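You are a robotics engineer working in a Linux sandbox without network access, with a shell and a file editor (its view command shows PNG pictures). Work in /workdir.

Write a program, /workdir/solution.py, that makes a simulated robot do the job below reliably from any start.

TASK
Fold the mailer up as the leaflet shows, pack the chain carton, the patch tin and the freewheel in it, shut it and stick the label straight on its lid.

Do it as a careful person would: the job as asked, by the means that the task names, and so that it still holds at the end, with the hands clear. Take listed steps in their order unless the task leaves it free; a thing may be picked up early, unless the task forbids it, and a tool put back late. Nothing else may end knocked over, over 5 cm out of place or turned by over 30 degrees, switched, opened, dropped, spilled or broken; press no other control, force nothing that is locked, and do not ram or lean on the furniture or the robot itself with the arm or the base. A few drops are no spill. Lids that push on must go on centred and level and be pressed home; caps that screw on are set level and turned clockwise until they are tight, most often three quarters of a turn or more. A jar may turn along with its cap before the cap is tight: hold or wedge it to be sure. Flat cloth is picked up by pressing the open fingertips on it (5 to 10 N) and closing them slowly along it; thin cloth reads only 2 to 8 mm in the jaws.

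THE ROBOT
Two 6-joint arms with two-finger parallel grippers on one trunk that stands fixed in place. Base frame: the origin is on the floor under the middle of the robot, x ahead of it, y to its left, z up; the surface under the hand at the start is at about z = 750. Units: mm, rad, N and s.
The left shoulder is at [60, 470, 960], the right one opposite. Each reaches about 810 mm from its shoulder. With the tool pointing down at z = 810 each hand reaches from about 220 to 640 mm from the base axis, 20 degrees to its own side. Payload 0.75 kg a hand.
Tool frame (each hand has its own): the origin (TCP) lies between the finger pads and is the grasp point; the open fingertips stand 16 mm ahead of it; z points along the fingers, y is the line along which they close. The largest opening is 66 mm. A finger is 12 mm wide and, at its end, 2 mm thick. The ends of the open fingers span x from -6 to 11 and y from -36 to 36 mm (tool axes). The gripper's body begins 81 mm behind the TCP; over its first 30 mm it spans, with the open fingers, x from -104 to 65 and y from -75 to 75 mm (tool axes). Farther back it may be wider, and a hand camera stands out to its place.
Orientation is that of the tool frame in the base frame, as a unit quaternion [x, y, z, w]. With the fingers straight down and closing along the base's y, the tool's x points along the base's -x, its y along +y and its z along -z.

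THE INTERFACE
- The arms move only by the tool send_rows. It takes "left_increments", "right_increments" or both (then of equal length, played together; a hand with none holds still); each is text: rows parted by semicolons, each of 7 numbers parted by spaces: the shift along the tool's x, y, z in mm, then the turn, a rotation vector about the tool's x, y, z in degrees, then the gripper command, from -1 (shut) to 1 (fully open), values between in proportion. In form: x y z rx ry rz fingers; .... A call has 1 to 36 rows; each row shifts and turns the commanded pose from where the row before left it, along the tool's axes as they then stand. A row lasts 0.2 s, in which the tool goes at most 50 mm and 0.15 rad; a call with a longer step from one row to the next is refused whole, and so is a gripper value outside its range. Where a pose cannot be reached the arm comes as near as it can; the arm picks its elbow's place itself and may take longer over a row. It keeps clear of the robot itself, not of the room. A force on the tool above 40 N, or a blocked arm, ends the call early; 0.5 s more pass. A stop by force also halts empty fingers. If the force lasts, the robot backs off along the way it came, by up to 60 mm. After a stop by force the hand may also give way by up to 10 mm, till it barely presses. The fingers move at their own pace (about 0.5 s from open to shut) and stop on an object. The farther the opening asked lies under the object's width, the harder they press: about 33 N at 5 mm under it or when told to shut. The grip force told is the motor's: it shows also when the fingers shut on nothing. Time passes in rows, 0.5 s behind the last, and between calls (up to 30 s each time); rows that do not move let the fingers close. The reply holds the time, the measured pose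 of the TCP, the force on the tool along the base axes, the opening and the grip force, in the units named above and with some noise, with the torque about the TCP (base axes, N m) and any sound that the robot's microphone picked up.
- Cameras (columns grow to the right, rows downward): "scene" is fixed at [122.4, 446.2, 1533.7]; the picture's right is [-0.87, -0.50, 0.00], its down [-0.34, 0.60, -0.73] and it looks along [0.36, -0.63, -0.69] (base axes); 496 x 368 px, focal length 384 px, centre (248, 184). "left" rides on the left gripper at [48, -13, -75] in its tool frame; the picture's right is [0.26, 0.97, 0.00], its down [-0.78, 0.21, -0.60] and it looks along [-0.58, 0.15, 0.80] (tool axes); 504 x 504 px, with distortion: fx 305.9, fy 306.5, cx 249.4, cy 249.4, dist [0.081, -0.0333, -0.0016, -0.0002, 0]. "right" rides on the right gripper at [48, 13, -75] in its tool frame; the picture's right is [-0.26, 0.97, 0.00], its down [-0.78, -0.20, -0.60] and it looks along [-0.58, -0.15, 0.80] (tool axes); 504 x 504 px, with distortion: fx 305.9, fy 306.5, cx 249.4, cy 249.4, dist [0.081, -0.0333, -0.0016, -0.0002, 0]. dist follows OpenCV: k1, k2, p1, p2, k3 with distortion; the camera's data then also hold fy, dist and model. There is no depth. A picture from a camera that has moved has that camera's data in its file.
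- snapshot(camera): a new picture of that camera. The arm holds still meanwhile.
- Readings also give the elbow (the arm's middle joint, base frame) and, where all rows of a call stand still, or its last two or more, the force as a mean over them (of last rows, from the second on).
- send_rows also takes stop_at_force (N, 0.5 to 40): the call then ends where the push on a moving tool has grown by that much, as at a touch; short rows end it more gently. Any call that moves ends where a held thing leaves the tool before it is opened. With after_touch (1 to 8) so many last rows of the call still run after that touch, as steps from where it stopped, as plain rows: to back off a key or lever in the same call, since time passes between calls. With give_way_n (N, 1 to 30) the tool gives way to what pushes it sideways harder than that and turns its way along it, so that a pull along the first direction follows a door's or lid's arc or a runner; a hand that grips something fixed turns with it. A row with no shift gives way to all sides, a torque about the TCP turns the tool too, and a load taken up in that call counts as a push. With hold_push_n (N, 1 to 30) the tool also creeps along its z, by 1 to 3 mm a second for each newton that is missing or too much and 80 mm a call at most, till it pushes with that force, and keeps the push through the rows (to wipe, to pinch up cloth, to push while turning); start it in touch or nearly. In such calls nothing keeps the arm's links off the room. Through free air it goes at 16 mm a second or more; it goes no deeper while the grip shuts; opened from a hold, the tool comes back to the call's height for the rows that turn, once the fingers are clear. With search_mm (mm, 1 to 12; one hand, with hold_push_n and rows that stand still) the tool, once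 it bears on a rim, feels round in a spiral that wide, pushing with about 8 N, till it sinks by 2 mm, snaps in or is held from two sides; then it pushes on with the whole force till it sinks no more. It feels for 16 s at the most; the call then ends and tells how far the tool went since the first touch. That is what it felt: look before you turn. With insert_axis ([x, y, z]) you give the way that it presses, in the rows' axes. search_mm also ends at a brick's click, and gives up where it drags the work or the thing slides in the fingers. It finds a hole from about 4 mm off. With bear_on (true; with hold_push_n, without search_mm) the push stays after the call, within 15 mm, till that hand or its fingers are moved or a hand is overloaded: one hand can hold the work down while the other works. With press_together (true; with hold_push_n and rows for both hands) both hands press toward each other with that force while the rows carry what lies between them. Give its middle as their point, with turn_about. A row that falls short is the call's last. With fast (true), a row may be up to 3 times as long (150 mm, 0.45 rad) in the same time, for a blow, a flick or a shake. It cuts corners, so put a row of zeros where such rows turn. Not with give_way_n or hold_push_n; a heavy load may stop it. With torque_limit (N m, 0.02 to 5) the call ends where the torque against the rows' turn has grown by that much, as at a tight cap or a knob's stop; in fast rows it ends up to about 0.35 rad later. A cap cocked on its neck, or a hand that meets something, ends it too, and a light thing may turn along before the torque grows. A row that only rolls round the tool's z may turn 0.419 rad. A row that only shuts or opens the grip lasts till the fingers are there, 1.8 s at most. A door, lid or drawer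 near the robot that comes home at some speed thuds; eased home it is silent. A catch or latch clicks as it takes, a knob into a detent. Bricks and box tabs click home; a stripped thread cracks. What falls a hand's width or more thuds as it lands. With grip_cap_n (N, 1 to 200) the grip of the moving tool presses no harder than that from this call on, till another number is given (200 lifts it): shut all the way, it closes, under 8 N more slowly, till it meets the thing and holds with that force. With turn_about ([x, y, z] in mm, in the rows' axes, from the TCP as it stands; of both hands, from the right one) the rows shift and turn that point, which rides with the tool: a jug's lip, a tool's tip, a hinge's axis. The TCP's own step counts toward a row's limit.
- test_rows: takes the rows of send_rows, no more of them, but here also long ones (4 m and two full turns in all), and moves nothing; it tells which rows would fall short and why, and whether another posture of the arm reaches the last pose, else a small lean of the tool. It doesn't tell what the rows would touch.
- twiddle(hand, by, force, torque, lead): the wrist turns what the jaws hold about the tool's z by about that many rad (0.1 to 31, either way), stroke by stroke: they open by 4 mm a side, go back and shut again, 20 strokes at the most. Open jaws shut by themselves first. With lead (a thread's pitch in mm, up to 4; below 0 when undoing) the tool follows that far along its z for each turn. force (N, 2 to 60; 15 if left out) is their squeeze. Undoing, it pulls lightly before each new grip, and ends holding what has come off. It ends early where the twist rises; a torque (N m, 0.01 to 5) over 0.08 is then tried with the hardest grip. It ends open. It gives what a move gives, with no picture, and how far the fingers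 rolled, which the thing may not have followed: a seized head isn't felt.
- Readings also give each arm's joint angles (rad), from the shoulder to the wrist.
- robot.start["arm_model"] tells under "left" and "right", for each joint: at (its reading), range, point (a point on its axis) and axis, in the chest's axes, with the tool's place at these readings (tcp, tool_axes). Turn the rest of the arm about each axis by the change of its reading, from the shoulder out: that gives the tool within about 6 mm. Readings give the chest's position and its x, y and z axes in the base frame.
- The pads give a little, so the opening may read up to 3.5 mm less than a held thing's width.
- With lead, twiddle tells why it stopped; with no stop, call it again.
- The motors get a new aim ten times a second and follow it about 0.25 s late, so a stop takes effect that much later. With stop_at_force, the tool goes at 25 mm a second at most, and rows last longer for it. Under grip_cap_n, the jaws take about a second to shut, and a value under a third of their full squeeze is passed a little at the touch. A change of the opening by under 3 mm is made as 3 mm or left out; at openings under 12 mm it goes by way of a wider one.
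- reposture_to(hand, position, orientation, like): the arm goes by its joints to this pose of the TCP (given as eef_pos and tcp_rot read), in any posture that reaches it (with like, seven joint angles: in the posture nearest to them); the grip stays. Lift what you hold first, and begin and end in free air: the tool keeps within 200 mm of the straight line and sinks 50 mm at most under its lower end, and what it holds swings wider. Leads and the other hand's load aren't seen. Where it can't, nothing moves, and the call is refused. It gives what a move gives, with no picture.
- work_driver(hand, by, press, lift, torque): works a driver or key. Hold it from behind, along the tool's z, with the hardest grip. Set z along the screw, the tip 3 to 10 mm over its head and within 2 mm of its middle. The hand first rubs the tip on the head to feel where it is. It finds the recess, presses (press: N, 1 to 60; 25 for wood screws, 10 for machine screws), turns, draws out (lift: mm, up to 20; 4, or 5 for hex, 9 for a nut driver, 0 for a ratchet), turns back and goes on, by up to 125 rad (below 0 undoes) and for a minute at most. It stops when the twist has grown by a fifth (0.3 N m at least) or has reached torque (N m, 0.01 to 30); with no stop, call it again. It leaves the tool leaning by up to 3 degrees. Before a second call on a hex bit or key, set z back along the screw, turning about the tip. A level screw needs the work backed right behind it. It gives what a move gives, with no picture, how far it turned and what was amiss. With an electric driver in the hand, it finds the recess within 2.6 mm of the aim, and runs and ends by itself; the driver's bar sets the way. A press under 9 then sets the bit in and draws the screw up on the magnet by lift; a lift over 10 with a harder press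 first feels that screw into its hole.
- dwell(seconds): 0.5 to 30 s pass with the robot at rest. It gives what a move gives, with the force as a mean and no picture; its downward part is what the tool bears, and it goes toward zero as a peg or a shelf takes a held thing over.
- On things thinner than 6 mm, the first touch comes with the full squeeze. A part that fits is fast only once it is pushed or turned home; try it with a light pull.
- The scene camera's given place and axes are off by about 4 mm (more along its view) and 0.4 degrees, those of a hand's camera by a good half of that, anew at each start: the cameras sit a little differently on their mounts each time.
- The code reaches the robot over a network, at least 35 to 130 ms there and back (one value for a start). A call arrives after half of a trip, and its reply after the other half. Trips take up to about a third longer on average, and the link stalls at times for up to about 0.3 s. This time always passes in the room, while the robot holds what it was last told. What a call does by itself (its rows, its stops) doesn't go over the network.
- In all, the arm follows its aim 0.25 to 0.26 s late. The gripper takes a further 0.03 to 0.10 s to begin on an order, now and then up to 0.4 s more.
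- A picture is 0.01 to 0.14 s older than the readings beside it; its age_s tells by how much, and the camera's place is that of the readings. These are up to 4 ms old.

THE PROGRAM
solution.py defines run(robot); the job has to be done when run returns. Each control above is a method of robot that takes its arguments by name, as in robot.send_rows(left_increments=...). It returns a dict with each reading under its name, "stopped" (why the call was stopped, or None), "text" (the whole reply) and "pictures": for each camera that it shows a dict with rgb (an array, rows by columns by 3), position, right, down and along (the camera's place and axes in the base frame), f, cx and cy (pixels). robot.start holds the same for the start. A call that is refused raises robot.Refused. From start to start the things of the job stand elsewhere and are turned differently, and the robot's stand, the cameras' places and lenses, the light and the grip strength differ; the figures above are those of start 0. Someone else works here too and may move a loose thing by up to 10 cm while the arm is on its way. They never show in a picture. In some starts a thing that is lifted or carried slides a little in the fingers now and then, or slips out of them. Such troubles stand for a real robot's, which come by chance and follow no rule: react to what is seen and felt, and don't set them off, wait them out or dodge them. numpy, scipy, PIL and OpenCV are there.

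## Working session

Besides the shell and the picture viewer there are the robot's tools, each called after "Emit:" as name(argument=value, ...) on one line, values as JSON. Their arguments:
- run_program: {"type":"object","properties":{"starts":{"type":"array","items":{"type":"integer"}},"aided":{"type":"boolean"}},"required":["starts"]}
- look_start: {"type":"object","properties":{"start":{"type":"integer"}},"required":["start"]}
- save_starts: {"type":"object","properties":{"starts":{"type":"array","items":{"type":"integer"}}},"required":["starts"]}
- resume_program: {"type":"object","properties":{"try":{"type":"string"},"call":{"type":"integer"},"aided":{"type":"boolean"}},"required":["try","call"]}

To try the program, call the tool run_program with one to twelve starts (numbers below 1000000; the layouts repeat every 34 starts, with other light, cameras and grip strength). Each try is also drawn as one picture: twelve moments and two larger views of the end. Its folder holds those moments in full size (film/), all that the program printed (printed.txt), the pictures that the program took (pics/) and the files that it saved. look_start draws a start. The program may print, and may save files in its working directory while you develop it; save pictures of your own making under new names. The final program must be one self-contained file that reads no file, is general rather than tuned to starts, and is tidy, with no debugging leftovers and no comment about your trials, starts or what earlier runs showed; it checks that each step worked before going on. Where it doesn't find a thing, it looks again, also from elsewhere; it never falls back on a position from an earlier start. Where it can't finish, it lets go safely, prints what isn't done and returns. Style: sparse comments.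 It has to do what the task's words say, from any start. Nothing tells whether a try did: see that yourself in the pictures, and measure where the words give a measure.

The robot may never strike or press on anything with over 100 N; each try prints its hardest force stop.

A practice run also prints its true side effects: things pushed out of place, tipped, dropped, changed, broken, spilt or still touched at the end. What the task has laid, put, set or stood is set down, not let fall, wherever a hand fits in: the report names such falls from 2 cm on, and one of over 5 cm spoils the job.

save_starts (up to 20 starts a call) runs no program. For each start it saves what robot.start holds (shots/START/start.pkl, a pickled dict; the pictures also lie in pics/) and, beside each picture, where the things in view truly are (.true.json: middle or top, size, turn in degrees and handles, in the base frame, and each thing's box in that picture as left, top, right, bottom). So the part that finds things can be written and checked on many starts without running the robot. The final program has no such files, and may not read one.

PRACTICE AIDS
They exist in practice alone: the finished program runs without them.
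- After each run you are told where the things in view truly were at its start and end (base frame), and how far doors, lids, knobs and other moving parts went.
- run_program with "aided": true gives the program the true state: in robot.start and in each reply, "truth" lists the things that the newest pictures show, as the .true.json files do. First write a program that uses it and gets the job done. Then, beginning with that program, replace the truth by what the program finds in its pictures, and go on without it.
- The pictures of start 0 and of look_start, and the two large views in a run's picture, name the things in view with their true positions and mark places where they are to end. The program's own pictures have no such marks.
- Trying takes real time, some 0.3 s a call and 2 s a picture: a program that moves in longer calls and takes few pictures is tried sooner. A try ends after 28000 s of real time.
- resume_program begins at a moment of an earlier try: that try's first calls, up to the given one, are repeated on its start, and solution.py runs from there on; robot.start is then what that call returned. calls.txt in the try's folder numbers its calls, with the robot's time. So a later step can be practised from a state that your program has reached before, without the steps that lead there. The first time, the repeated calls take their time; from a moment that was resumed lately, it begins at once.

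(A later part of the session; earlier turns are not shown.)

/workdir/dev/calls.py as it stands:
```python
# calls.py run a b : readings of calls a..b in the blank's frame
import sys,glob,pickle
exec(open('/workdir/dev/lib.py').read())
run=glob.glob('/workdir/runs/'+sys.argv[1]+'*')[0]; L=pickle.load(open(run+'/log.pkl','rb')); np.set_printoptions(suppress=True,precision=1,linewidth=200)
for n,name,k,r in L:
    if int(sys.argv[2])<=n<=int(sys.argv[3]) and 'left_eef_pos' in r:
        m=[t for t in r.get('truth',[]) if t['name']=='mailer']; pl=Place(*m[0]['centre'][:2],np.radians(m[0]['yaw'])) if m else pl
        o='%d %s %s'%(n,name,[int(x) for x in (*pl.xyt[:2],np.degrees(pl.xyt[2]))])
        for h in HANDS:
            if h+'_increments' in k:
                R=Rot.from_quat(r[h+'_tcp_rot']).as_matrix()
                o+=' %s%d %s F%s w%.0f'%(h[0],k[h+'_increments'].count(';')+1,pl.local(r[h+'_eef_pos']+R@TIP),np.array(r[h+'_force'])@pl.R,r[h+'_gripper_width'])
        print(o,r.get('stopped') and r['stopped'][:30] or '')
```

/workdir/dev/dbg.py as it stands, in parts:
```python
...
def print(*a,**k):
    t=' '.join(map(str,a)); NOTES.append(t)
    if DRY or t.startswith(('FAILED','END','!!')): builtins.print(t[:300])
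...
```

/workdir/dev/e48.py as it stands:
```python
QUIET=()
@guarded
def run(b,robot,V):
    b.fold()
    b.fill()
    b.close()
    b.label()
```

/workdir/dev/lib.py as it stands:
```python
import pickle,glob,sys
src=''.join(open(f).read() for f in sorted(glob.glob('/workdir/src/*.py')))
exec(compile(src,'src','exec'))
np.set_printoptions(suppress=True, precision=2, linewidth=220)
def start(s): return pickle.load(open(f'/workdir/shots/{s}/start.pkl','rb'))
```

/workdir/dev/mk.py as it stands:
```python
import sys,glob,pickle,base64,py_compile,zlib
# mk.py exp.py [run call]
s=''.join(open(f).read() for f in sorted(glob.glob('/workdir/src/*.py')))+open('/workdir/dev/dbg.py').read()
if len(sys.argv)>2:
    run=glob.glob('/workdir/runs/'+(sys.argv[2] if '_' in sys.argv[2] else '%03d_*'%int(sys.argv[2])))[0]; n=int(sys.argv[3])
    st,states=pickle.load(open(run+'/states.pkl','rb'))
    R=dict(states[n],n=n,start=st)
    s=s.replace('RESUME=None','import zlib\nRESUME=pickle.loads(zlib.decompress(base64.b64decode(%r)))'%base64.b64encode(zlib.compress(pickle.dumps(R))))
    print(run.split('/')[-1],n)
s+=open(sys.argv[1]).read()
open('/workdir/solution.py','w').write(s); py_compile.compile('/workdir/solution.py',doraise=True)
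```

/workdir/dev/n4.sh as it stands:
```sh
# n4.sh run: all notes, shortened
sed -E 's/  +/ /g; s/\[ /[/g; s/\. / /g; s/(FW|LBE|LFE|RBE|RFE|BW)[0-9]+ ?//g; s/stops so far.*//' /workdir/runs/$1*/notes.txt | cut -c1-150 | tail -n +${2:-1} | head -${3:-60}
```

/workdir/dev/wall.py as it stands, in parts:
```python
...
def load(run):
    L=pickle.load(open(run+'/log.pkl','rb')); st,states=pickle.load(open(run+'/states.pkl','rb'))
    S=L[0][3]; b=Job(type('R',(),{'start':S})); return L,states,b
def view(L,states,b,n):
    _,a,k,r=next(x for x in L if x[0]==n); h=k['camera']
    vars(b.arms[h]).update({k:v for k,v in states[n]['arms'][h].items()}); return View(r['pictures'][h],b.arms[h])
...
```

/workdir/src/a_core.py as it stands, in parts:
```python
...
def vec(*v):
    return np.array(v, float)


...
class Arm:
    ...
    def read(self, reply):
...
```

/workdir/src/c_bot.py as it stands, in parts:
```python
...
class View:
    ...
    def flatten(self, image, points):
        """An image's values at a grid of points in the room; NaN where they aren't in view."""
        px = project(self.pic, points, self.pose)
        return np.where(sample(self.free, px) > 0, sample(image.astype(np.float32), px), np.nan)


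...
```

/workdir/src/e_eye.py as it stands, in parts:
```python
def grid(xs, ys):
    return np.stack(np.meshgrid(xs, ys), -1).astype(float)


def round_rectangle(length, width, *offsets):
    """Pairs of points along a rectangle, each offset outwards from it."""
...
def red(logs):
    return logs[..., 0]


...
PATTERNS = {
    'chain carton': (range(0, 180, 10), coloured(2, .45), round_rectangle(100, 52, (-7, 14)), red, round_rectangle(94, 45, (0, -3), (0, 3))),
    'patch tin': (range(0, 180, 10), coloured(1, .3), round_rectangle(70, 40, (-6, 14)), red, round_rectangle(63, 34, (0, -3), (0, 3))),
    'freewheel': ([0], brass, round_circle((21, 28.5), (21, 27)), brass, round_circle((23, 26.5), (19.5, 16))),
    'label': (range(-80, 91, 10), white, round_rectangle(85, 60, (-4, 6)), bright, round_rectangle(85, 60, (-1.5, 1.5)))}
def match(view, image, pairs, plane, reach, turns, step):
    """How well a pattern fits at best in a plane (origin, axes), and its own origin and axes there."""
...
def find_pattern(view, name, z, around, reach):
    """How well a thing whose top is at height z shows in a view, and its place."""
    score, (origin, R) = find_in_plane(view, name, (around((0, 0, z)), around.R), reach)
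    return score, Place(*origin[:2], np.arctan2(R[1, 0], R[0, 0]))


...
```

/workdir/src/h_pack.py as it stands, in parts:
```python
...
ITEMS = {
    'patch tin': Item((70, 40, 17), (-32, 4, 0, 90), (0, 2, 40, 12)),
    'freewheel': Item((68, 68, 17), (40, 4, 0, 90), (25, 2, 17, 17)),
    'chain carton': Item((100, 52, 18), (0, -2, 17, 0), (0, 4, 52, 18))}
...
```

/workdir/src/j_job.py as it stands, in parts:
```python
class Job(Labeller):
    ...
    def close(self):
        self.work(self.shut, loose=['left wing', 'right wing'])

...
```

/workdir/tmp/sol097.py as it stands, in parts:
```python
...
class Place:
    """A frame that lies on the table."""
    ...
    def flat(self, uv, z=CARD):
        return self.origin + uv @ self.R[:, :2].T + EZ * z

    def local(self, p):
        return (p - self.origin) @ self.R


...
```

View /workdir/tmp/m.png

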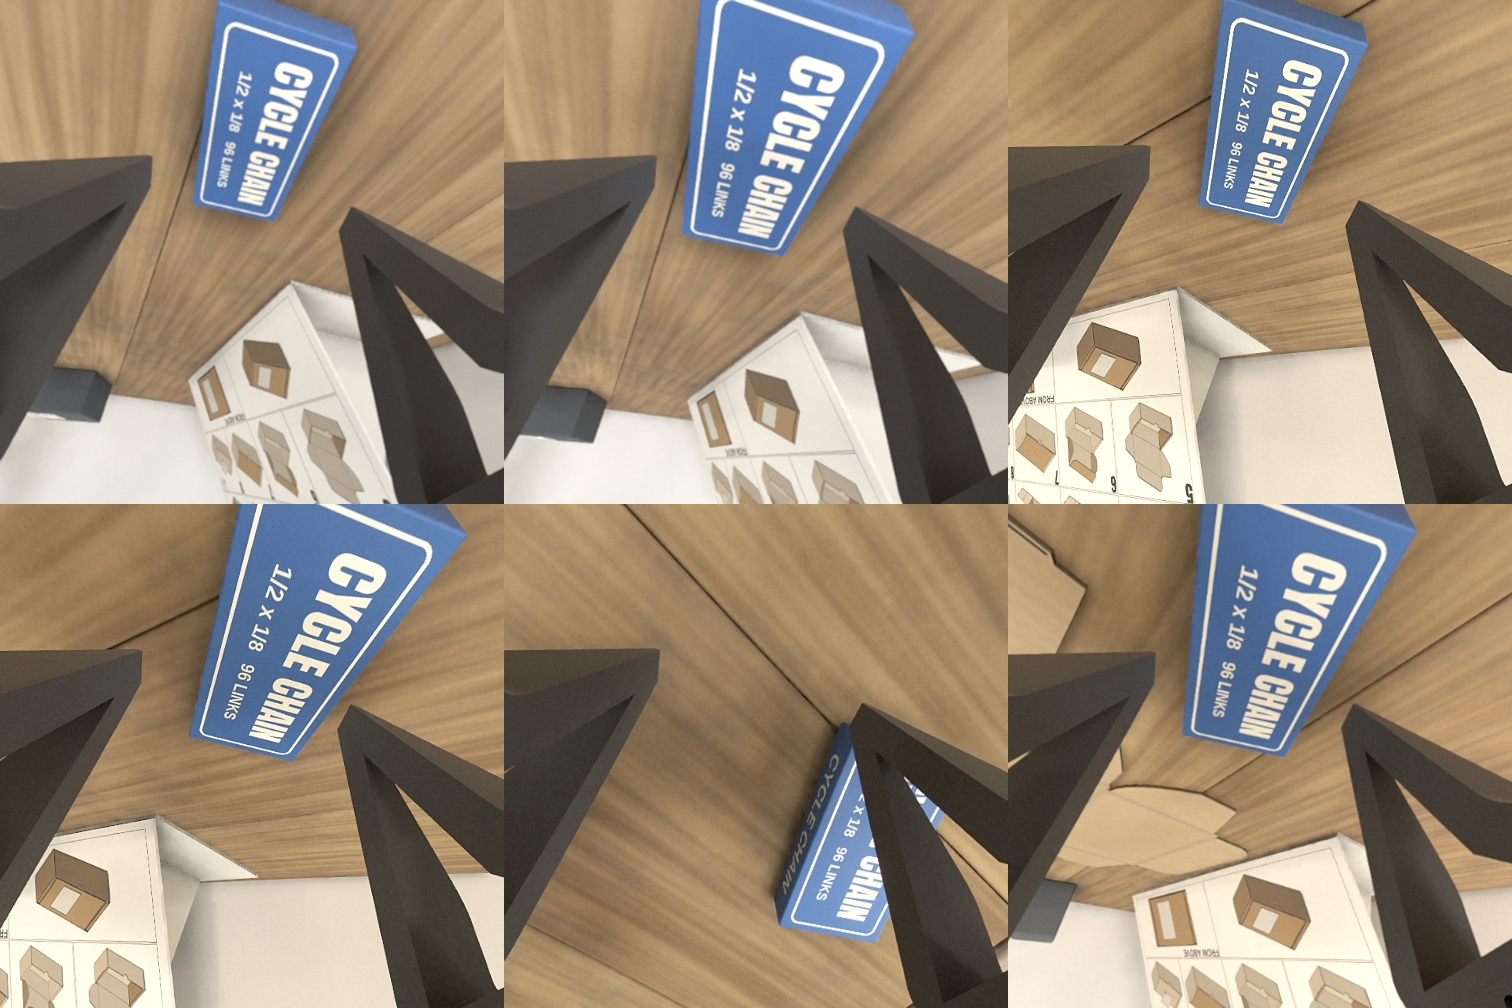

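```bash
cd /workdir; cat > dev/closeset.py <<'E'
# gathers close looks into tmp/close.pkl
import re
exec(open('/workdir/dev/wall.py').read().split("if __name__")[0])
out=[]
for run in sorted(glob.glob('/workdir/runs/110_*')+glob.glob('/workdir/runs/107_*')):
    ns=[int(l.split()[0]) for l in open(run+'/notes.txt') if re.match(r'\d+ close .* l \[',l)]
    if not ns: continue
    L,states,b=load(run)
    for n in ns:
        v=view(L,states,b,n); import copy; v.arm=copy.deepcopy(v.arm); T=states[n]['T']; p=v.arm.pose[0]
        name=min(ITEMS,key=lambda k:np.linalg.norm(vec(*T[k]['centre'])-(p+v.arm.pose[1][:,2]*20)))
        items={k:Place(*x[1]) for k,x in states[n]['mem']['items'].items()}
        if name in items: out.append((run[-12:],n,name,v,T[name],items[name].xyt))
pickle.dump([(a,n,name,dict(pic={**v.pic,'rgb':v.pic['rgb'].astype(np.float16)},pose=v.pose,free=v.free),t,x) for a,n,name,v,t,x in out],open('/workdir/tmp/close.pkl','wb')); print(len(out))
E
python dev/closeset.py; cat > dev/closefit.py <<'E'
exec(open('/workdir/dev/lib.py').read())
class V(View):
    pose=None
    def __init__(s,d): s.pic={**d['pic'],'rgb':d['pic']['rgb'].astype(np.float32)}; s.pose=d['pose']; s.free=d['free']
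D=pickle.load(open('/workdir/tmp/close.pkl','rb'))
def go(names=ITEMS,show=4):
  for nm in names:
    E=[]
    for a,n,name,d,t,x in D:
        if name!=nm: continue
        tr=Place(*t['centre'][:2],np.radians(t['yaw']))
        if np.linalg.norm(tr.origin[:2]-x[:2])>30: continue
        s,p=find_pattern(V(d),name,ITEMS[name].size[2],Place(*x),30)
        E.append((a,n,s,*tr.local(p.origin)[:2],(np.degrees(p.xyt[2]-tr.xyt[2])+90)%180-90))
    for i,e in enumerate(E):
        prev=E[i-1]
        if prev[0]==e[0] and e[1]-prev[1]==2 and np.hypot(e[3]-prev[3],e[4]-prev[4])>show: print('  ',nm,e[:2],np.round(prev[2:],2),np.round(e[2:],2))
    X=np.array([e[2:] for e in E]); print(nm,len(E),'score',np.percentile(X[:,0],(0,5,50,100)),'std',X[:,1:].std(0))
if __name__=='__main__': go()
E
python dev/closefit.py
```

```text
164
patch tin 24 score [1.42 1.43 1.57 1.84] std [3.29 3.7  0.67]
freewheel 70 score [1.52 1.54 1.67 2.  ] std [ 3.38  4.06 41.54]
   chain carton ('110_start124', 386) [ 1.06 -6.61  9.66  0.  ] [ 0.87 -1.71 20.16 -2.  ]
   chain carton ('110_start124', 407) [ 1.07 -6.45  8.47  0.  ] [ 0.91 -1.55 19.67 -2.  ]
   chain carton ('110_start127', 408) [  1.06  -1.37 -15.65   2.  ] [ 1.   -1.21 -6.55 -1.  ]
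   chain carton ('110_start127', 429) [  1.05  -1.37 -15.65   0.  ] [ 0.97 -1.2  -5.85 -1.  ]
chain carton 67 score [0.87 0.91 1.09 1.43] std [3.96 5.89 0.88]
```

```bash
cd /workdir; cat > tmp/t.py <<'E'
exec(open('/workdir/dev/closefit.py').read().split("if __name__")[0])
ims=[]
for key in (('110_start124',384),('110_start124',386),('110_start127',406),('110_start127',408),('110_start131',371),('110_start154',46)):
    a,n,name,d,t,x=next(e for e in D if e[:2]==key); v=V(d); tr=Place(*t['centre'][:2],np.radians(t['yaw']))
    turns,coarse,outline,fine,lines=PATTERNS[name]
    s,pl=match(v,coarse(v.logs),outline,(Place(*x)((0,0,18)),Place(*x).R),30,turns,3)
    s2,pl2=match(v,fine(v.logs),lines,pl,10,np.arange(-12,13),.7)
    print(key,s,tr.local(pl[0]),s2,tr.local(pl2[0]))
    P=tr.flat(grid(np.arange(-75,75,.33),np.arange(-50,50,.33)),18)
    im=np.dstack([np.nan_to_num(v.flatten(v.pic['rgb'][...,c],P)) for c in (2,1,0)]).clip(0,255).astype(np.uint8).copy()
    for (o,R),col in ((pl2,(0,0,255)),):
        for q in lines[:,0]:
            u=tr.local(o+R[:,:2]@q); cv2.circle(im,(int((u[0]+75)/.33),int((u[1]+50)/.33)),2,col,-1)
    ims.append(im)
cv2.imwrite('/workdir/tmp/m.png',np.vstack([np.hstack(ims[:3]),np.hstack(ims[3:])]))
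E
python tmp/t.py
```

```text
('110_start124', 384) 0.8125 [-3.81 10.36 18.  ] 0.24767312 [-6.61  9.66 18.  ]
('110_start124', 386) 0.6458333 [-3.81 10.36 18.  ] 0.22389816 [-1.71 20.16 18.  ]
('110_start127', 406) 0.8333333 [ 2.3  -5.91 18.  ] 0.23001744 [ -1.37 -15.65  18.  ]
('110_start127', 408) 0.7083333 [ 2.3  -5.91 18.  ] 0.28879154 [-1.21 -6.55 18.  ]
('110_start131', 371) 0.7916667 [ 0.57 -1.27 18.  ] 0.43250933 [-0.13 -1.97 18.  ]
('110_start154', 46) 0.7083333 [-5.15 -0.71 18.  ] 0.24305114 [-7.22 -2.85 18.  ]
```

View /workdir/tmp/m.png

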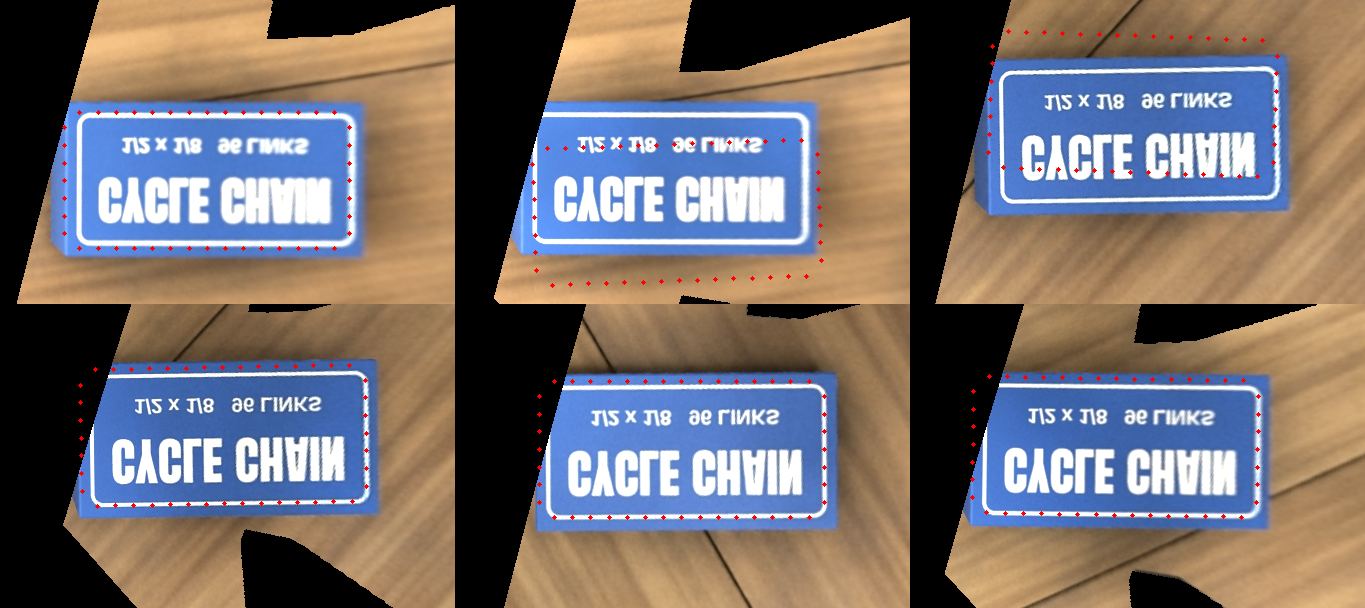

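```bash
cd /workdir; cat > tmp/t.py <<'E'
exec(open('/workdir/dev/closefit.py').read().split("if __name__")[0])
for name,Ls,Ws in (('chain carton',(89,90,91,92,94),(41,42,43,44,45)),('patch tin',(61,62,63,64),(32,33,34,35))):
    sel=[e for e in D if e[2]==name][::5]; vs=[]
    for a,n,_,d,t,x in sel:
        v=V(d); turns,coarse,outline,fine,lines=PATTERNS[name]
        s,pl=match(v,coarse(v.logs),outline,(Place(*x)((0,0,ITEMS[name].size[2])),Place(*x).R),30,turns,3)
        if s>.4: vs.append((v,pl))
    for L in Ls:
        print(name,L,[round(float(np.mean([match(v,red(v.logs),round_rectangle(L,W,(0,-3),(0,3)),pl,10,np.arange(-5,6),.7)[0] for v,pl in vs])),2) for W in Ws])
E
python tmp/t.py
```

```text
chain carton 89 [0.59, 0.82, 0.79, 0.75, 0.43]
chain carton 90 [0.64, 0.83, 0.83, 0.75, 0.43]
chain carton 91 [0.64, 0.85, 0.83, 0.76, 0.44]
chain carton 92 [0.6, 0.79, 0.77, 0.71, 0.39]
chain carton 94 [0.55, 0.74, 0.7, 0.65, 0.33]
patch tin 61 [0.68, 0.67, 0.6, 0.35]
patch tin 62 [0.67, 0.7, 0.6, 0.39]
patch tin 63 [0.79, 0.79, 0.71, 0.47]
patch tin 64 [0.76, 0.77, 0.68, 0.45]
```

```bash
cd /workdir; sed -i 's/round_rectangle(94, 45, /round_rectangle(91, 42.6, /; s/round_rectangle(63, 34, /round_rectangle(63, 32.8, /' src/e_eye.py; python dev/closefit.py; sh dev/n4.sh 110_start129 1 600 | grep -B6 -A12 '!! 346'; python dev/calls.py 110_start129 336 348
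```

```text
patch tin 24 score [1.56 1.6  1.74 1.93] std [3.29 3.68 0.6 ]
freewheel 70 score [1.52 1.54 1.67 2.  ] std [ 3.38  4.06 41.54]
chain carton 67 score [1.38 1.43 1.65 1.84] std [3.42 4.31 0.77]
326 == t931 v1 s0.27 err [1 0.5 -0.8] RI+5 | [349 -24 751 y-90 t0] LIW92 LOW90 LWT87 RIW89 ROW90 RWT91 
327 over l [-34.3 5 86 ] e[-2.3 1 -1 ] F[-13 -7 -2] w39 [349 -24 751 y-90 t0] LIW92 LOW90 LWT87 L-29 RWT91 
335 down 0 l [-30.9 4 4.1] e[1.1 0 -0.5] F[4 2 6] w39 [349 -24 751 y-90 t0] LIW92 LOW90 LWT87 L-29 RIW89 ROW90 
341 == t952 v2 s0.23 err [0.5 0.5 0 ] RI+5 | [349 -23 751 y-90 t0] LOW90 LWT87 RIW89 ROW90 RWT91 
343 close 1.97 [0.7 -0.7 0 ] l [-248.4 -103.9 69 ] e[0.3 0.6 0 ] F[0 1 4] w66 [349 -23 751 y-90 t0] LIW92 LOW90 LWT87 RIW89 ROW90 RWT91 
345 close 1.58 [0 -0.7 0 ] l [-247.9 -123.3 30.3] e[0.2 0.9 0.3] F[2 3 3] w66 [349 -23 751 y-90 t0] LIW92 LOW90 LWT87 RIW89 ROW90 RWT91 
!! 346 pack ('freewheel',): stopped in row 9 (left hand): the force on the tool passed its limit at 40 N (the readings are from after the stop); the c
353 == t972 v2 s0.23 err [1 0 -0.5] RI+5 | [349 -23 751 y-90 t0] LOW90 LWT87 RIW89 ROW90 RWT91 
355 inside patch tin 1.71 [-31.6 3.7 0 ] l [-47.8 -7.6 149.1] e[-0.2 -0.4 -1.5] F[2 3 4] w66 [349 -23 751 y-90 t0] LIW92 LOW90 LWT87 L-29 
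355 inside freewheel 0.00 [15 21 0.] l [-47.8 -7.6 149.1] e[-0.2 -0.4 -1.5] F[2 3 4] w66 [349 -23 751 y-90 t0] LIW92 LOW90 LWT87 L-29 
355 inside chain carton 0.00 [-60 -60 0.] l [-47.8 -7.6 149.1] e[-0.2 -0.4 -1.5] F[2 3 4] w66 [349 -23 751 y-90 t0] LIW92 LOW90 LWT87 L-29 
363 survey {'freew': (225, 251, 0), 'chain': (602, 291, 0)}
365 close 1.95 [-0.7 -1.4 0 ] l [-250.4 -102.7 68.9] e[-1.2 0 -0 ] F[2 2 4] w66 [349 -23 751 y-90 t0] LIW92 LOW90 LWT87 RIW89 ROW90 RWT91 
367 close 1.57 [0.7 0 0 ] l [-247.7 -123.3 30.4] e[0 0.6 0.4] F[2 3 4] w66 [349 -23 751 y-90 t0] LIW92 LOW90 LWT87 RIW89 ROW90 RWT91 
368 gripped l [-247.4 -124.8 2.2] e[0.3 -0.9 0.2] F[0 1 9] w18 [349 -23 751 y-90 t0] LIW92 LOW90 LWT87 RIW89 ROW90 RWT91 
373 == t1016 v1 s0.28 err [1 0.5 -0.5] RI+5 | [349 -23 751 y-90 t0] LIW92 LOW90 LWT87 RIW89 ROW90 RWT91 
374 over l [14 3 84.3] e[-1 -1 -2.7] F[-16 -8 -3] w16 [349 -23 751 y-90 t0] LIW92 LOW90 LWT87 L-29 RIW89 ROW90 RWT91 
382 down 0 l [16.6 5 7.3] e[1.6 1 2.7] F[6 2 9] w16 [349 -23 751 y-90 t0] LIW92 LOW90 LWT87 RIW89 ROW90 RWT91 
388 == t1039 v2 s0.24 err [0.5 0.5 -0.3] RI+5 | [349 -23 751 y-90 t0] LOW90 LWT87 RIW89 ROW90 RWT91 
336 send_rows [349, -23, -90] l9 [-25.3   3.6  87.7] F[-2.5 -1.9 -4.5] w48 
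337 send_rows [349, -23, -90] l7 [-183.   -27.7  101.6] F[ 8.5  5.9 -1.7] w48 
338 send_rows [349, -23, -90] l18 [-277.4   -2.7  159.6] F[1.4 1.9 2.5] w66 r18 [233.3  -3.  160.5] F[ 0.9 -1.1 -1.3] w66 
342 send_rows [349, -23, -90] l16 [-247.2 -103.8   67.4] F[0.4 1.5 3.7] w66 
344 send_rows [349, -23, -90] l4 [-246.5 -123.5   28.7] F[2.2 2.6 3.4] w66 
346 send_rows [349, -23, -90] l13 [-247.9 -126.5    0.4] F[2.9 2.2 3.7] w18 stopped in row 9 (left hand): 
347 send_rows [349, -23, -90] l8 [-251.6 -114.8   50.7] F[-1.3 -2.1 -6.7] w36 
348 send_rows [349, -23, -90] r8 [262.6  16.5 197.7] F[-0.6 -0.6 -5.5] w66 
```

```bash
cd /workdir; python dev/mk.py dev/e48.py
```

```text
(no output)
```

Emit:
run_program(starts=[155,156,157,158,159,160,161,162,166,167,176,164], aided=true)

```text
start 155: the program ran to its end; ended at 1291 s after 480 calls; force stops 0; side effects: none; picture: runs/111_start155/film.png
truly, at the start (base frame, mm): mailer middle [372.0, -137.0, 751.0], turned -95.0 degrees; chain carton middle [560.0, 206.0, 759.0], turned 68.0 degrees; mailer inside top [376.0, -137.0, 753.0], turned -95.0 degrees; patch tin middle [429.0, 210.0, 758.0], turned 79.0 degrees; freewheel middle [348.0, 291.0, 758.0], turned 173.0 degrees; label middle [484.0, -493.0, 825.0], turned -111.0 degrees; mailer left front ear middle [296.0, -14.0, 751.0], turned to -0.0 degrees (shut 90.0, open 0.0); mailer left inner wall middle [390.0, 56.0, 751.0], turned to 0.0 degrees (shut 90.0, open 0.0); mailer left wall top middle [387.0, 22.0, 751.0], turned to 0.0 degrees (shut 90.0, open 0.0); mailer left outer wall middle [383.0, -13.0, 751.0], turned to -0.0 degrees (shut 90.0, open 0.0); mailer front wall middle [284.0, -129.0, 751.0], turned to 0.0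 degrees (shut 90.0, open 0.0); mailer right front ear middle [275.0, -243.0, 751.0], turned to -0.0 degrees (shut 90.0, open 0.0); mailer left back ear middle [469.0, -31.0, 751.0], turned to 0.0 degrees (shut 90.0, open 0.0); mailer right outer wall middle [360.0, -261.0, 751.0], turned to -0.0 degrees (shut 90.0, open 0.0); mailer right wall top middle [357.0, -296.0, 751.0], turned to 0.0 degrees (shut 90.0, open 0.0); mailer back wall middle [460.0, -145.0, 751.0], turned to -0.0 degrees (shut 90.0, open 0.0)
truly, at the end (base frame, mm): mailer middle [384.0, -29.0, 751.0], turned -89.0 degrees; label middle [388.0, -41.0, 814.0], turned -90.0 degrees; mailer right wall top middle [385.0, -120.0, 815.0], turned to 84.4 degrees (shut 90.0, open 0.0); mailer right outer wall middle [385.0, -123.0, 783.0], turned to 89.6 degrees (shut 90.0, open 0.0); mailer right lid wing middle [386.0, -112.0, 789.0], turned to 89.0 degrees (shut 90.0, open 0.0); mailer right inner wall middle [385.0, -116.0, 784.0], turned to 94.9 degrees (shut 90.0, open 0.0); mailer left wall top middle [383.0, 61.0, 815.0], turned to 88.8 degrees (shut 90.0, open 0.0); mailer left outer wall middle [383.0, 64.0, 783.0], turned to 89.6 degrees (shut 90.0, open 0.0); mailer left inner wall middle [383.0, 57.0, 784.0], turned to 90.5 degrees (shut 90.0, open 0.0); mailer left lid wing middle [384.0, 49.0, 789.0], turned to 98.9 degrees (shut 90.0, open 0.0); mailer lid middle [385.0, -29.0, 812.0], turned to 91.5 degrees (shut 90.0, open 0.0); mailer front wall middle [327.0, -30.0, 783.0], turned to 89.4 degrees (shut 90.0, open 0.0); mailer tuck flap middle [330.0, -30.0, 782.0], turned to 88.1 degrees (shut 90.0, open 0.0); mailer back wall middle [440.0, -29.0, 783.0], turned to 90.9 degrees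 (shut 90.0, open 0.0); label feeder middle [523.0, -508.0, 787.0], turned -112.0 degrees
truly, parts that move: mailer left front ear turns from 90 (shut) to 0 (open) degrees: -0 at the start, -44.5 to 151.8 on the way, 89.5 at the end; mailer left inner wall turns from 90 (shut) to 0 (open) degrees: 0 at the start, 0 to 111 on the way, 90.5 at the end; mailer left wall top turns from 90 (shut) to 0 (open) degrees: 0 at the start, -0.1 to 89.1 on the way, 88.8 at the end; mailer left outer wall turns from 90 (shut) to 0 (open) degrees: -0 at the start, -0.2 to 90.4 on the way, 89.6 at the end; mailer front wall turns from 90 (shut) to 0 (open) degrees: 0 at the start, -0.1 to 150 on the way, 89.4 at the end; mailer right front ear turns from 90 (shut) to 0 (open) degrees: -0 at the start, -40.9 to 153 on the way, 89.5 at the end; mailer left back ear turns from 90 (shut) to 0 (open) degrees: 0 at the start, 0 to 172 on the way, 89.5 at the end; mailer right outer wall turns from 90 (shut) to 0 (open) degrees: -0 at the start, -0.1 to 91 on the way, 89.6 at the end
END 480 1291.0 [384 -29 751 y-89 t0] BW91 FW89 LIW90 LLW99 LOW90 LWT89 L92 RIW95 RLW89 ROW90 RWT84 TF88

start 156: the program ran to its end; ended at 1313 s after 506 calls; force stops 0; side effects: none; picture: runs/111_start156/film.png
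truly, at the start (base frame, mm): mailer middle [296.0, -173.0, 751.0], turned -96.0 degrees; chain carton middle [317.0, 125.0, 759.0], turned 59.0 degrees; mailer inside top [300.0, -174.0, 753.0], turned -96.0 degrees; patch tin middle [429.0, 145.0, 758.0], turned 95.0 degrees; freewheel middle [351.0, 249.0, 758.0], turned -139.0 degrees; label middle [453.0, -518.0, 825.0], turned -126.0 degrees; mailer left inner wall middle [318.0, 19.0, 751.0], turned to 0.0 degrees (shut 90.0, open 0.0); mailer left wall top middle [314.0, -15.0, 751.0], turned to 0.0 degrees (shut 90.0, open 0.0); mailer left outer wall middle [310.0, -49.0, 751.0], turned to -0.0 degrees (shut 90.0, open 0.0); mailer left back ear middle [395.0, -69.0, 751.0], turned to 0.0 degrees (shut 90.0, open 0.0); mailer right back ear middle [370.0, -297.0, 751.0], turned to 0.0 degrees (shut 90.0, open 0.0); mailer right outer wall middle [283.0, -298.0, 751.0], turned to -0.0 degrees (shut 90.0, open 0.0); mailer right wall top middle [279.0, -332.0, 751.0], turned to 0.0 degrees (shut 90.0, open 0.0); mailer right inner wall middle [275.0, -366.0, 751.0], turned to 0.0 degrees (shut 90.0, open 0.0); mailer left front ear middle [223.0, -50.0, 751.0], turned to -0.0 degrees (shut 90.0, open 0.0); mailer back wall middle [384.0, -183.0, 751.0], turned to -0.0 degrees (shut 90.0, open 0.0)
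truly, at the end (base frame, mm): label middle [389.0, -46.0, 814.0], turned -88.0 degrees; mailer right wall top middle [389.0, -120.0, 815.0], turned to 86.8 degrees (shut 90.0, open 0.0); mailer right outer wall middle [389.0, -123.0, 783.0], turned to 89.6 degrees (shut 90.0, open 0.0); mailer right lid wing middle [390.0, -112.0, 789.0], turned to 89.0 degrees (shut 90.0, open 0.0); mailer right inner wall middle [389.0, -116.0, 784.0], turned to 92.6 degrees (shut 90.0, open 0.0); mailer left wall top middle [385.0, 61.0, 815.0], turned to 85.8 degrees (shut 90.0, open 0.0); mailer left outer wall middle [385.0, 64.0, 783.0], turned to 89.6 degrees (shut 90.0, open 0.0); mailer left inner wall middle [385.0, 57.0, 784.0], turned to 93.5 degrees (shut 90.0, open 0.0); mailer left lid wing middle [386.0, 50.0, 789.0], turned to 97.2 degrees (shut 90.0, open 0.0); mailer lid middle [387.0, -29.0, 812.0], turned to 91.5 degrees (shut 90.0, open 0.0); mailer front wall middle [330.0, -31.0, 783.0], turned to 89.4 degrees (shut 90.0, open 0.0); mailer tuck flap middle [333.0, -31.0, 782.0], turned to 88.1 degrees (shut 90.0, open 0.0); mailer back wall middle [443.0, -28.0, 783.0], turned to 90.9 degrees (shut 90.0, open 0.0); label feeder middle [487.0, -542.0, 787.0], turned -126.0 degrees; mailer leaflet middle [743.0, -129.0, 883.0], turned -91.0 degrees
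truly, parts that move: mailer left inner wall turns from 90 (shut) to 0 (open) degrees: 0 at the start, 0 to 111.3 on the way, 93.5 at the end; mailer left wall top turns from 90 (shut) to 0 (open) degrees: 0 at the start, -0.1 to 85.9 on the way, 85.8 at the end; mailer left outer wall turns from 90 (shut) to 0 (open) degrees: -0 at the start, -0 to 90.4 on the way, 89.6 at the end; mailer left back ear turns from 90 (shut) to 0 (open) degrees: 0 at the start, 0 to 172 on the way, 89.5 at the end; mailer right back ear turns from 90 (shut) to 0 (open) degrees: 0 at the start, -0.1 to 172 on the way, 89.5 at the end; mailer right outer wall turns from 90 (shut) to 0 (open) degrees: -0 at the start, -0.1 to 91 on the way, 89.6 at the end; mailer right wall top turns from 90 (shut) to 0 (open) degrees: 0 at the start, -0.8 to 98.2 on the way, 86.8 at the end; mailer right inner wall turns from 90 (shut) to 0 (open) degrees: 0 at the start, -0.1 to 110.7 on the way, 92.6 at the end
END 506 1313.4 [387 -28 751 y-89 t0] BW91 FW89 LIW94 LLW97 LOW90 LWT86 L92 RIW93 RLW89 ROW90 RWT87 TF88

start 157: the program ran to its end; ended at 1354 s after 519 calls; force stops 0; side effects: none; picture: runs/111_start157/film.png
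truly, at the start (base frame, mm): mailer middle [295.0, -206.0, 751.0], turned -83.0 degrees; chain carton middle [517.0, 212.0, 759.0], turned 82.0 degrees; mailer inside top [299.0, -206.0, 753.0], turned -83.0 degrees; patch tin middle [420.0, 121.0, 758.0], turned 140.0 degrees; freewheel middle [347.0, 224.0, 758.0], turned -48.0 degrees; label middle [374.0, -526.0, 825.0], turned -119.0 degrees; mailer right back ear middle [395.0, -310.0, 751.0], turned to 0.0 degrees (shut 90.0, open 0.0); mailer right outer wall middle [310.0, -330.0, 751.0], turned to -0.0 degrees (shut 90.0, open 0.0); mailer right lid wing middle [481.0, -290.0, 751.0], turned to 0.0 degrees (shut 90.0, open 0.0); mailer back wall middle [382.0, -196.0, 751.0], turned to -0.0 degrees (shut 90.0, open 0.0); mailer right wall top middle [314.0, -365.0, 751.0], turned to 0.0 degrees (shut 90.0, open 0.0); mailer lid middle [468.0, -185.0, 751.0], turned to -0.0 degrees (shut 90.0, open 0.0); mailer right inner wall middle [318.0, -399.0, 751.0], turned to 0.0 degrees (shut 90.0, open 0.0); mailer left inner wall middle [272.0, -14.0, 751.0], turned to 0.0 degrees (shut 90.0, open 0.0); mailer left wall top middle [276.0, -48.0, 751.0], turned to 0.0 degrees (shut 90.0, open 0.0); mailer left back ear middle [367.0, -82.0, 751.0], turned to 0.0 degrees (shut 90.0, open 0.0)
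truly, at the end (base frame, mm): label middle [395.0, -50.0, 814.0], turned -88.0 degrees; mailer right wall top middle [392.0, -119.0, 815.0], turned to 86.5 degrees (shut 90.0, open 0.0); mailer right outer wall middle [392.0, -123.0, 783.0], turned to 89.6 degrees (shut 90.0, open 0.0); mailer right lid wing middle [393.0, -112.0, 789.0], turned to 89.0 degrees (shut 90.0, open 0.0); mailer right inner wall middle [392.0, -116.0, 784.0], turned to 92.9 degrees (shut 90.0, open 0.0); mailer left wall top middle [388.0, 61.0, 815.0], turned to 90.4 degrees (shut 90.0, open 0.0); mailer left outer wall middle [388.0, 64.0, 783.0], turned to 89.6 degrees (shut 90.0, open 0.0); mailer left inner wall middle [388.0, 57.0, 783.0], turned to 89.0 degrees (shut 90.0, open 0.0); mailer left lid wing middle [389.0, 51.0, 789.0], turned to 93.6 degrees (shut 90.0, open 0.0); mailer lid middle [390.0, -29.0, 812.0], turned to 91.5 degrees (shut 90.0, open 0.0); mailer front wall middle [333.0, -31.0, 783.0], turned to 89.4 degrees (shut 90.0, open 0.0); mailer tuck flap middle [336.0, -30.0, 782.0], turned to 88.1 degrees (shut 90.0, open 0.0); mailer back wall middle [446.0, -28.0, 783.0], turned to 90.9 degrees (shut 90.0, open 0.0); label feeder middle [410.0, -546.0, 787.0], turned -119.0 degrees; mailer leaflet middle [776.0, -233.0, 883.0], turned -87.0 degrees
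truly, parts that move: mailer right back ear turns from 90 (shut) to 0 (open) degrees: 0 at the start, -0.1 to 172 on the way, 89.6 at the end; mailer right outer wall turns from 90 (shut) to 0 (open) degrees: -0 at the start, -0.1 to 91 on the way, 89.6 at the end; mailer right lid wing turns from 90 (shut) to 0 (open) degrees: 0 at the start, 0 to 103.6 on the way, 89 at the end; mailer back wall turns from 90 (shut) to 0 (open) degrees: -0 at the start, -0.1 to 91.2 on the way, 90.9 at the end; mailer right wall top turns from 90 (shut) to 0 (open) degrees: 0 at the start, -0.9 to 92 on the way, 86.5 at the end; mailer lid turns from 90 (shut) to 0 (open) degrees: -0 at the start, -30.3 to 91.5 on the way, 91.5 at the end; mailer right inner wall turns from 90 (shut) to 0 (open) degrees: 0 at the start, 0 to 110.3 on the way, 92.9 at the end; mailer left inner wall turns from 90 (shut) to 0 (open) degrees: 0 at the start, -0.1 to 110.4 on the way, 89 at the end
END 519 1354.2 [390 -27 751 y-88 t0] BW91 FW89 LIW89 LLW94 LOW90 LWT90 L92 RIW93 RLW89 ROW90 RWT86 TF88

start 158: the program ran to its end; ended at 1299 s after 494 calls; force stops 0; side effects: none; picture: runs/111_start158/film.png
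truly, at the start (base frame, mm): mailer middle [318.0, -109.0, 751.0], turned -92.0 degrees; chain carton middle [571.0, 212.0, 759.0], turned -81.0 degrees; mailer inside top [322.0, -109.0, 753.0], turned -92.0 degrees; patch tin middle [469.0, 78.0, 758.0], turned 85.0 degrees; freewheel middle [420.0, 176.0, 758.0], turned 64.0 degrees; label middle [428.0, -480.0, 825.0], turned -72.0 degrees; mailer right back ear middle [401.0, -227.0, 751.0], turned to 0.0 degrees (shut 90.0, open 0.0); mailer right lid wing middle [489.0, -220.0, 751.0], turned to 0.0 degrees (shut 90.0, open 0.0); mailer right outer wall middle [314.0, -234.0, 751.0], turned to -0.0 degrees (shut 90.0, open 0.0); mailer back wall middle [406.0, -112.0, 751.0], turned to -0.0 degrees (shut 90.0, open 0.0); mailer right wall top middle [313.0, -269.0, 751.0], turned to 0.0 degrees (shut 90.0, open 0.0); mailer right inner wall middle [312.0, -303.0, 751.0], turned to 0.0 degrees (shut 90.0, open 0.0); mailer lid middle [492.0, -115.0, 751.0], turned to -0.0 degrees (shut 90.0, open 0.0); mailer right front ear middle [227.0, -221.0, 751.0], turned to -0.0 degrees (shut 90.0, open 0.0); mailer left wall top middle [323.0, 51.0, 751.0], turned to 0.0 degrees (shut 90.0, open 0.0); mailer left outer wall middle [322.0, 16.0, 751.0], turned to -0.0 degrees (shut 90.0, open 0.0)
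truly, at the end (base frame, mm): mailer middle [383.0, -29.0, 751.0], turned -88.0 degrees; label middle [388.0, -51.0, 814.0], turned -89.0 degrees; mailer right wall top middle [386.0, -119.0, 815.0], turned to 87.0 degrees (shut 90.0, open 0.0); mailer right outer wall middle [386.0, -122.0, 783.0], turned to 89.6 degrees (shut 90.0, open 0.0); mailer right lid wing middle [387.0, -111.0, 789.0], turned to 89.0 degrees (shut 90.0, open 0.0); mailer right inner wall middle [386.0, -115.0, 784.0], turned to 92.4 degrees (shut 90.0, open 0.0); mailer left wall top middle [381.0, 62.0, 814.0], turned to 90.7 degrees (shut 90.0, open 0.0); mailer left outer wall middle [381.0, 65.0, 783.0], turned to 89.6 degrees (shut 90.0, open 0.0); mailer left inner wall middle [381.0, 58.0, 783.0], turned to 88.6 degrees (shut 90.0, open 0.0); mailer left lid wing middle [382.0, 50.0, 789.0], turned to 97.2 degrees (shut 90.0, open 0.0); mailer lid middle [384.0, -29.0, 812.0], turned to 91.5 degrees (shut 90.0, open 0.0); mailer front wall middle [327.0, -30.0, 783.0], turned to 89.4 degrees (shut 90.0, open 0.0); mailer tuck flap middle [330.0, -30.0, 782.0], turned to 88.1 degrees (shut 90.0, open 0.0); label feeder middle [468.0, -468.0, 787.0], turned -72.0 degrees; mailer back wall middle [439.0, -27.0, 783.0], turned to 90.9 degrees (shut 90.0, open 0.0); mailer leaflet middle [762.0, -124.0, 883.0], turned -89.0 degrees
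truly, parts that move: mailer right back ear turns from 90 (shut) to 0 (open) degrees: 0 at the start, -0.1 to 172 on the way, 89.5 at the end; mailer right lid wing turns from 90 (shut) to 0 (open) degrees: 0 at the start, -6 to 101.4 on the way, 89 at the end; mailer right outer wall turns from 90 (shut) to 0 (open) degrees: -0 at the start, -0.1 to 91 on the way, 89.6 at the end; mailer back wall turns from 90 (shut) to 0 (open) degrees: -0 at the start, -0.1 to 91.2 on the way, 90.9 at the end; mailer right wall top turns from 90 (shut) to 0 (open) degrees: 0 at the start, -1 to 98.2 on the way, 87 at the end; mailer right inner wall turns from 90 (shut) to 0 (open) degrees: 0 at the start, 0 to 106 on the way, 92.4 at the end; mailer lid turns from 90 (shut) to 0 (open) degrees: -0 at the start, -32.8 to 91.5 on the way, 91.5 at the end; mailer right front ear turns from 90 (shut) to 0 (open) degrees: -0 at the start, -54.8 to 151.6 on the way, 89.5 at the end
END 494 1299.2 [383 -29 751 y-88 t0] BW91 FW89 LIW89 LLW97 LOW90 LWT91 L92 RIW92 RLW89 ROW90 RWT87 TF88

start 159: the program ran to its end; ended at 1339 s after 504 calls; force stops 0; side effects: none; picture: runs/111_start159/film.png
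truly, at the start (base frame, mm): mailer middle [353.0, -85.0, 751.0], turned -101.0 degrees; chain carton middle [570.0, 89.0, 759.0], turned -40.0 degrees; mailer inside top [357.0, -86.0, 753.0], turned -101.0 degrees; patch tin middle [257.0, 144.0, 758.0], turned -96.0 degrees; freewheel middle [290.0, 233.0, 758.0], turned -175.0 degrees; label middle [588.0, -486.0, 825.0], turned -78.0 degrees; mailer left wall top middle [384.0, 72.0, 751.0], turned to 0.0 degrees (shut 90.0, open 0.0); mailer left inner wall middle [390.0, 105.0, 751.0], turned to 0.0 degrees (shut 90.0, open 0.0); mailer left outer wall middle [377.0, 37.0, 751.0], turned to -0.0 degrees (shut 90.0, open 0.0); mailer left front ear middle [290.0, 44.0, 751.0], turned to -0.0 degrees (shut 90.0, open 0.0); mailer right back ear middle [416.0, -215.0, 751.0], turned to 0.0 degrees (shut 90.0, open 0.0); mailer right wall top middle [323.0, -242.0, 751.0], turned to 0.0 degrees (shut 90.0, open 0.0); mailer right lid wing middle [505.0, -222.0, 751.0], turned to 0.0 degrees (shut 90.0, open 0.0); mailer right inner wall middle [316.0, -276.0, 751.0], turned to 0.0 degrees (shut 90.0, open 0.0); mailer left back ear middle [460.0, 11.0, 751.0], turned to 0.0 degrees (shut 90.0, open 0.0); mailer right outer wall middle [329.0, -208.0, 751.0], turned to -0.0 degrees (shut 90.0, open 0.0)
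truly, at the end (base frame, mm): label middle [386.0, -47.0, 814.0], turned -89.0 degrees; mailer right wall top middle [386.0, -121.0, 815.0], turned to 88.0 degrees (shut 90.0, open 0.0); mailer right outer wall middle [386.0, -124.0, 783.0], turned to 89.6 degrees (shut 90.0, open 0.0); mailer right lid wing middle [387.0, -113.0, 789.0], turned to 89.0 degrees (shut 90.0, open 0.0); mailer right inner wall middle [386.0, -117.0, 784.0], turned to 91.4 degrees (shut 90.0, open 0.0); mailer left wall top middle [381.0, 60.0, 815.0], turned to 81.7 degrees (shut 90.0, open 0.0); mailer left outer wall middle [381.0, 63.0, 783.0], turned to 89.6 degrees (shut 90.0, open 0.0); mailer left inner wall middle [381.0, 56.0, 785.0], turned to 97.6 degrees (shut 90.0, open 0.0); mailer lid middle [384.0, -31.0, 812.0], turned to 91.5 degrees (shut 90.0, open 0.0); mailer front wall middle [327.0, -32.0, 783.0], turned to 89.4 degrees (shut 90.0, open 0.0); mailer tuck flap middle [330.0, -32.0, 782.0], turned to 88.1 degrees (shut 90.0, open 0.0); mailer back wall middle [440.0, -29.0, 783.0], turned to 90.9 degrees (shut 90.0, open 0.0); label feeder middle [628.0, -477.0, 787.0], turned -78.0 degrees
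truly, parts that move: mailer left wall top turns from 90 (shut) to 0 (open) degrees: 0 at the start, -0.1 to 98.2 on the way, 81.7 at the end; mailer left inner wall turns from 90 (shut) to 0 (open) degrees: 0 at the start, 0 to 110.7 on the way, 97.6 at the end; mailer left outer wall turns from 90 (shut) to 0 (open) degrees: -0 at the start, -0 to 90.4 on the way, 89.6 at the end; mailer left front ear turns from 90 (shut) to 0 (open) degrees: -0 at the start, -57.7 to 153.1 on the way, 89.5 at the end; mailer right back ear turns from 90 (shut) to 0 (open) degrees: 0 at the start, -0.1 to 172 on the way, 89.5 at the end; mailer right wall top turns from 90 (shut) to 0 (open) degrees: 0 at the start, 0 to 98.2 on the way, 88 at the end; mailer right lid wing turns from 90 (shut) to 0 (open) degrees: 0 at the start, -5.1 to 101.5 on the way, 89 at the end; mailer right inner wall turns from 90 (shut) to 0 (open) degrees: 0 at the start, -0.1 to 108.5 on the way, 91.4 at the end
END 504 1338.7 [383 -29 751 y-88 t0] BW91 FW89 LIW98 LOW90 LWT82 L92 RIW91 RLW89 ROW90 RWT88 TF88

start 160: the program ran to its end; ended at 1271 s after 479 calls; force stops 0; side effects: none; picture: runs/111_start160/film.png
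truly, at the start (base frame, mm): mailer middle [338.0, -70.0, 751.0], turned -101.0 degrees; chain carton middle [484.0, 123.0, 759.0], turned 102.0 degrees; mailer inside top [341.0, -71.0, 753.0], turned -101.0 degrees; patch tin middle [611.0, 98.0, 758.0], turned -39.0 degrees; freewheel middle [274.0, 225.0, 758.0], turned 48.0 degrees; label middle [397.0, -486.0, 825.0], turned -76.0 degrees; mailer left wall top middle [369.0, 87.0, 751.0], turned to 0.0 degrees (shut 90.0, open 0.0); mailer left inner wall middle [375.0, 120.0, 751.0], turned to 0.0 degrees (shut 90.0, open 0.0); mailer left outer wall middle [362.0, 53.0, 751.0], turned to -0.0 degrees (shut 90.0, open 0.0); mailer left front ear middle [275.0, 60.0, 751.0], turned to -0.0 degrees (shut 90.0, open 0.0); mailer left back ear middle [445.0, 26.0, 751.0], turned to 0.0 degrees (shut 90.0, open 0.0); mailer front wall middle [251.0, -53.0, 751.0], turned to 0.0 degrees (shut 90.0, open 0.0); mailer back wall middle [424.0, -87.0, 751.0], turned to -0.0 degrees (shut 90.0, open 0.0); mailer left lid wing middle [529.0, -1.0, 751.0], turned to 0.0 degrees (shut 90.0, open 0.0); mailer right outer wall middle [313.0, -193.0, 751.0], turned to -0.0 degrees (shut 90.0, open 0.0); mailer right wall top middle [306.0, -227.0, 751.0], turned to 0.0 degrees (shut 90.0, open 0.0)
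truly, at the end (base frame, mm): mailer middle [340.0, -46.0, 751.0], turned -112.0 degrees; chain carton middle [337.0, -45.0, 779.0], turned 69.0 degrees; mailer inside top [344.0, -48.0, 753.0], turned -112.0 degrees; patch tin middle [355.0, -21.0, 761.0], turned -21.0 degrees; freewheel middle [326.0, -86.0, 761.0], turned 0.0 degrees; label middle [397.0, -486.0, 825.0], turned -76.0 degrees; mailer right lid wing middle [335.0, -157.0, 867.0], turned to 13.7 degrees (shut 90.0, open 0.0); mailer right wall top middle [306.0, -130.0, 814.0], turned to 91.0 degrees (shut 90.0, open 0.0); mailer tuck flap middle [346.0, -49.0, 937.0], turned to 42.1 degrees (shut 90.0, open 0.0); mailer right outer wall middle [305.0, -133.0, 783.0], turned to 89.6 degrees (shut 90.0, open 0.0); mailer right inner wall middle [308.0, -126.0, 783.0], turned to 88.3 degrees (shut 90.0, open 0.0); mailer lid middle [380.0, -62.0, 868.0], turned to 12.3 degrees (shut 90.0, open 0.0); mailer front wall middle [288.0, -25.0, 783.0], turned to 89.6 degrees (shut 90.0, open 0.0); mailer left wall top middle [374.0, 37.0, 814.0], turned to 93.5 degrees (shut 90.0, open 0.0); mailer left lid wing middle [389.0, 20.0, 863.0], turned to 96.3 degrees (shut 90.0, open 0.0); mailer left front ear middle [345.0, 49.0, 782.0], turned to 89.5 degrees (shut 90.0, open 0.0)
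truly, parts that move: mailer left wall top turns from 90 (shut) to 0 (open) degrees: 0 at the start, -0.1 to 93.7 on the way, 93.5 at the end; mailer left inner wall turns from 90 (shut) to 0 (open) degrees: 0 at the start, 0 to 110.1 on the way, 85.9 at the end; mailer left outer wall turns from 90 (shut) to 0 (open) degrees: -0 at the start, -0 to 90.4 on the way, 89.6 at the end; mailer left front ear turns from 90 (shut) to 0 (open) degrees: -0 at the start, -51 to 151.6 on the way, 89.5 at the end; mailer left back ear turns from 90 (shut) to 0 (open) degrees: 0 at the start, 0 to 172 on the way, 89.5 at the end; mailer front wall turns from 90 (shut) to 0 (open) degrees: 0 at the start, 0 to 152.4 on the way, 89.6 at the end; mailer back wall turns from 90 (shut) to 0 (open) degrees: -0 at the start, -0.1 to 92.4 on the way, 91.2 at the end; mailer left lid wing turns from 90 (shut) to 0 (open) degrees: 0 at the start, -0.6 to 161.3 on the way, 96.3 at the end
!! 33 lay_out (): the freewheel is no longer where it was
!! 444 shut (): the mailer is not to be seen
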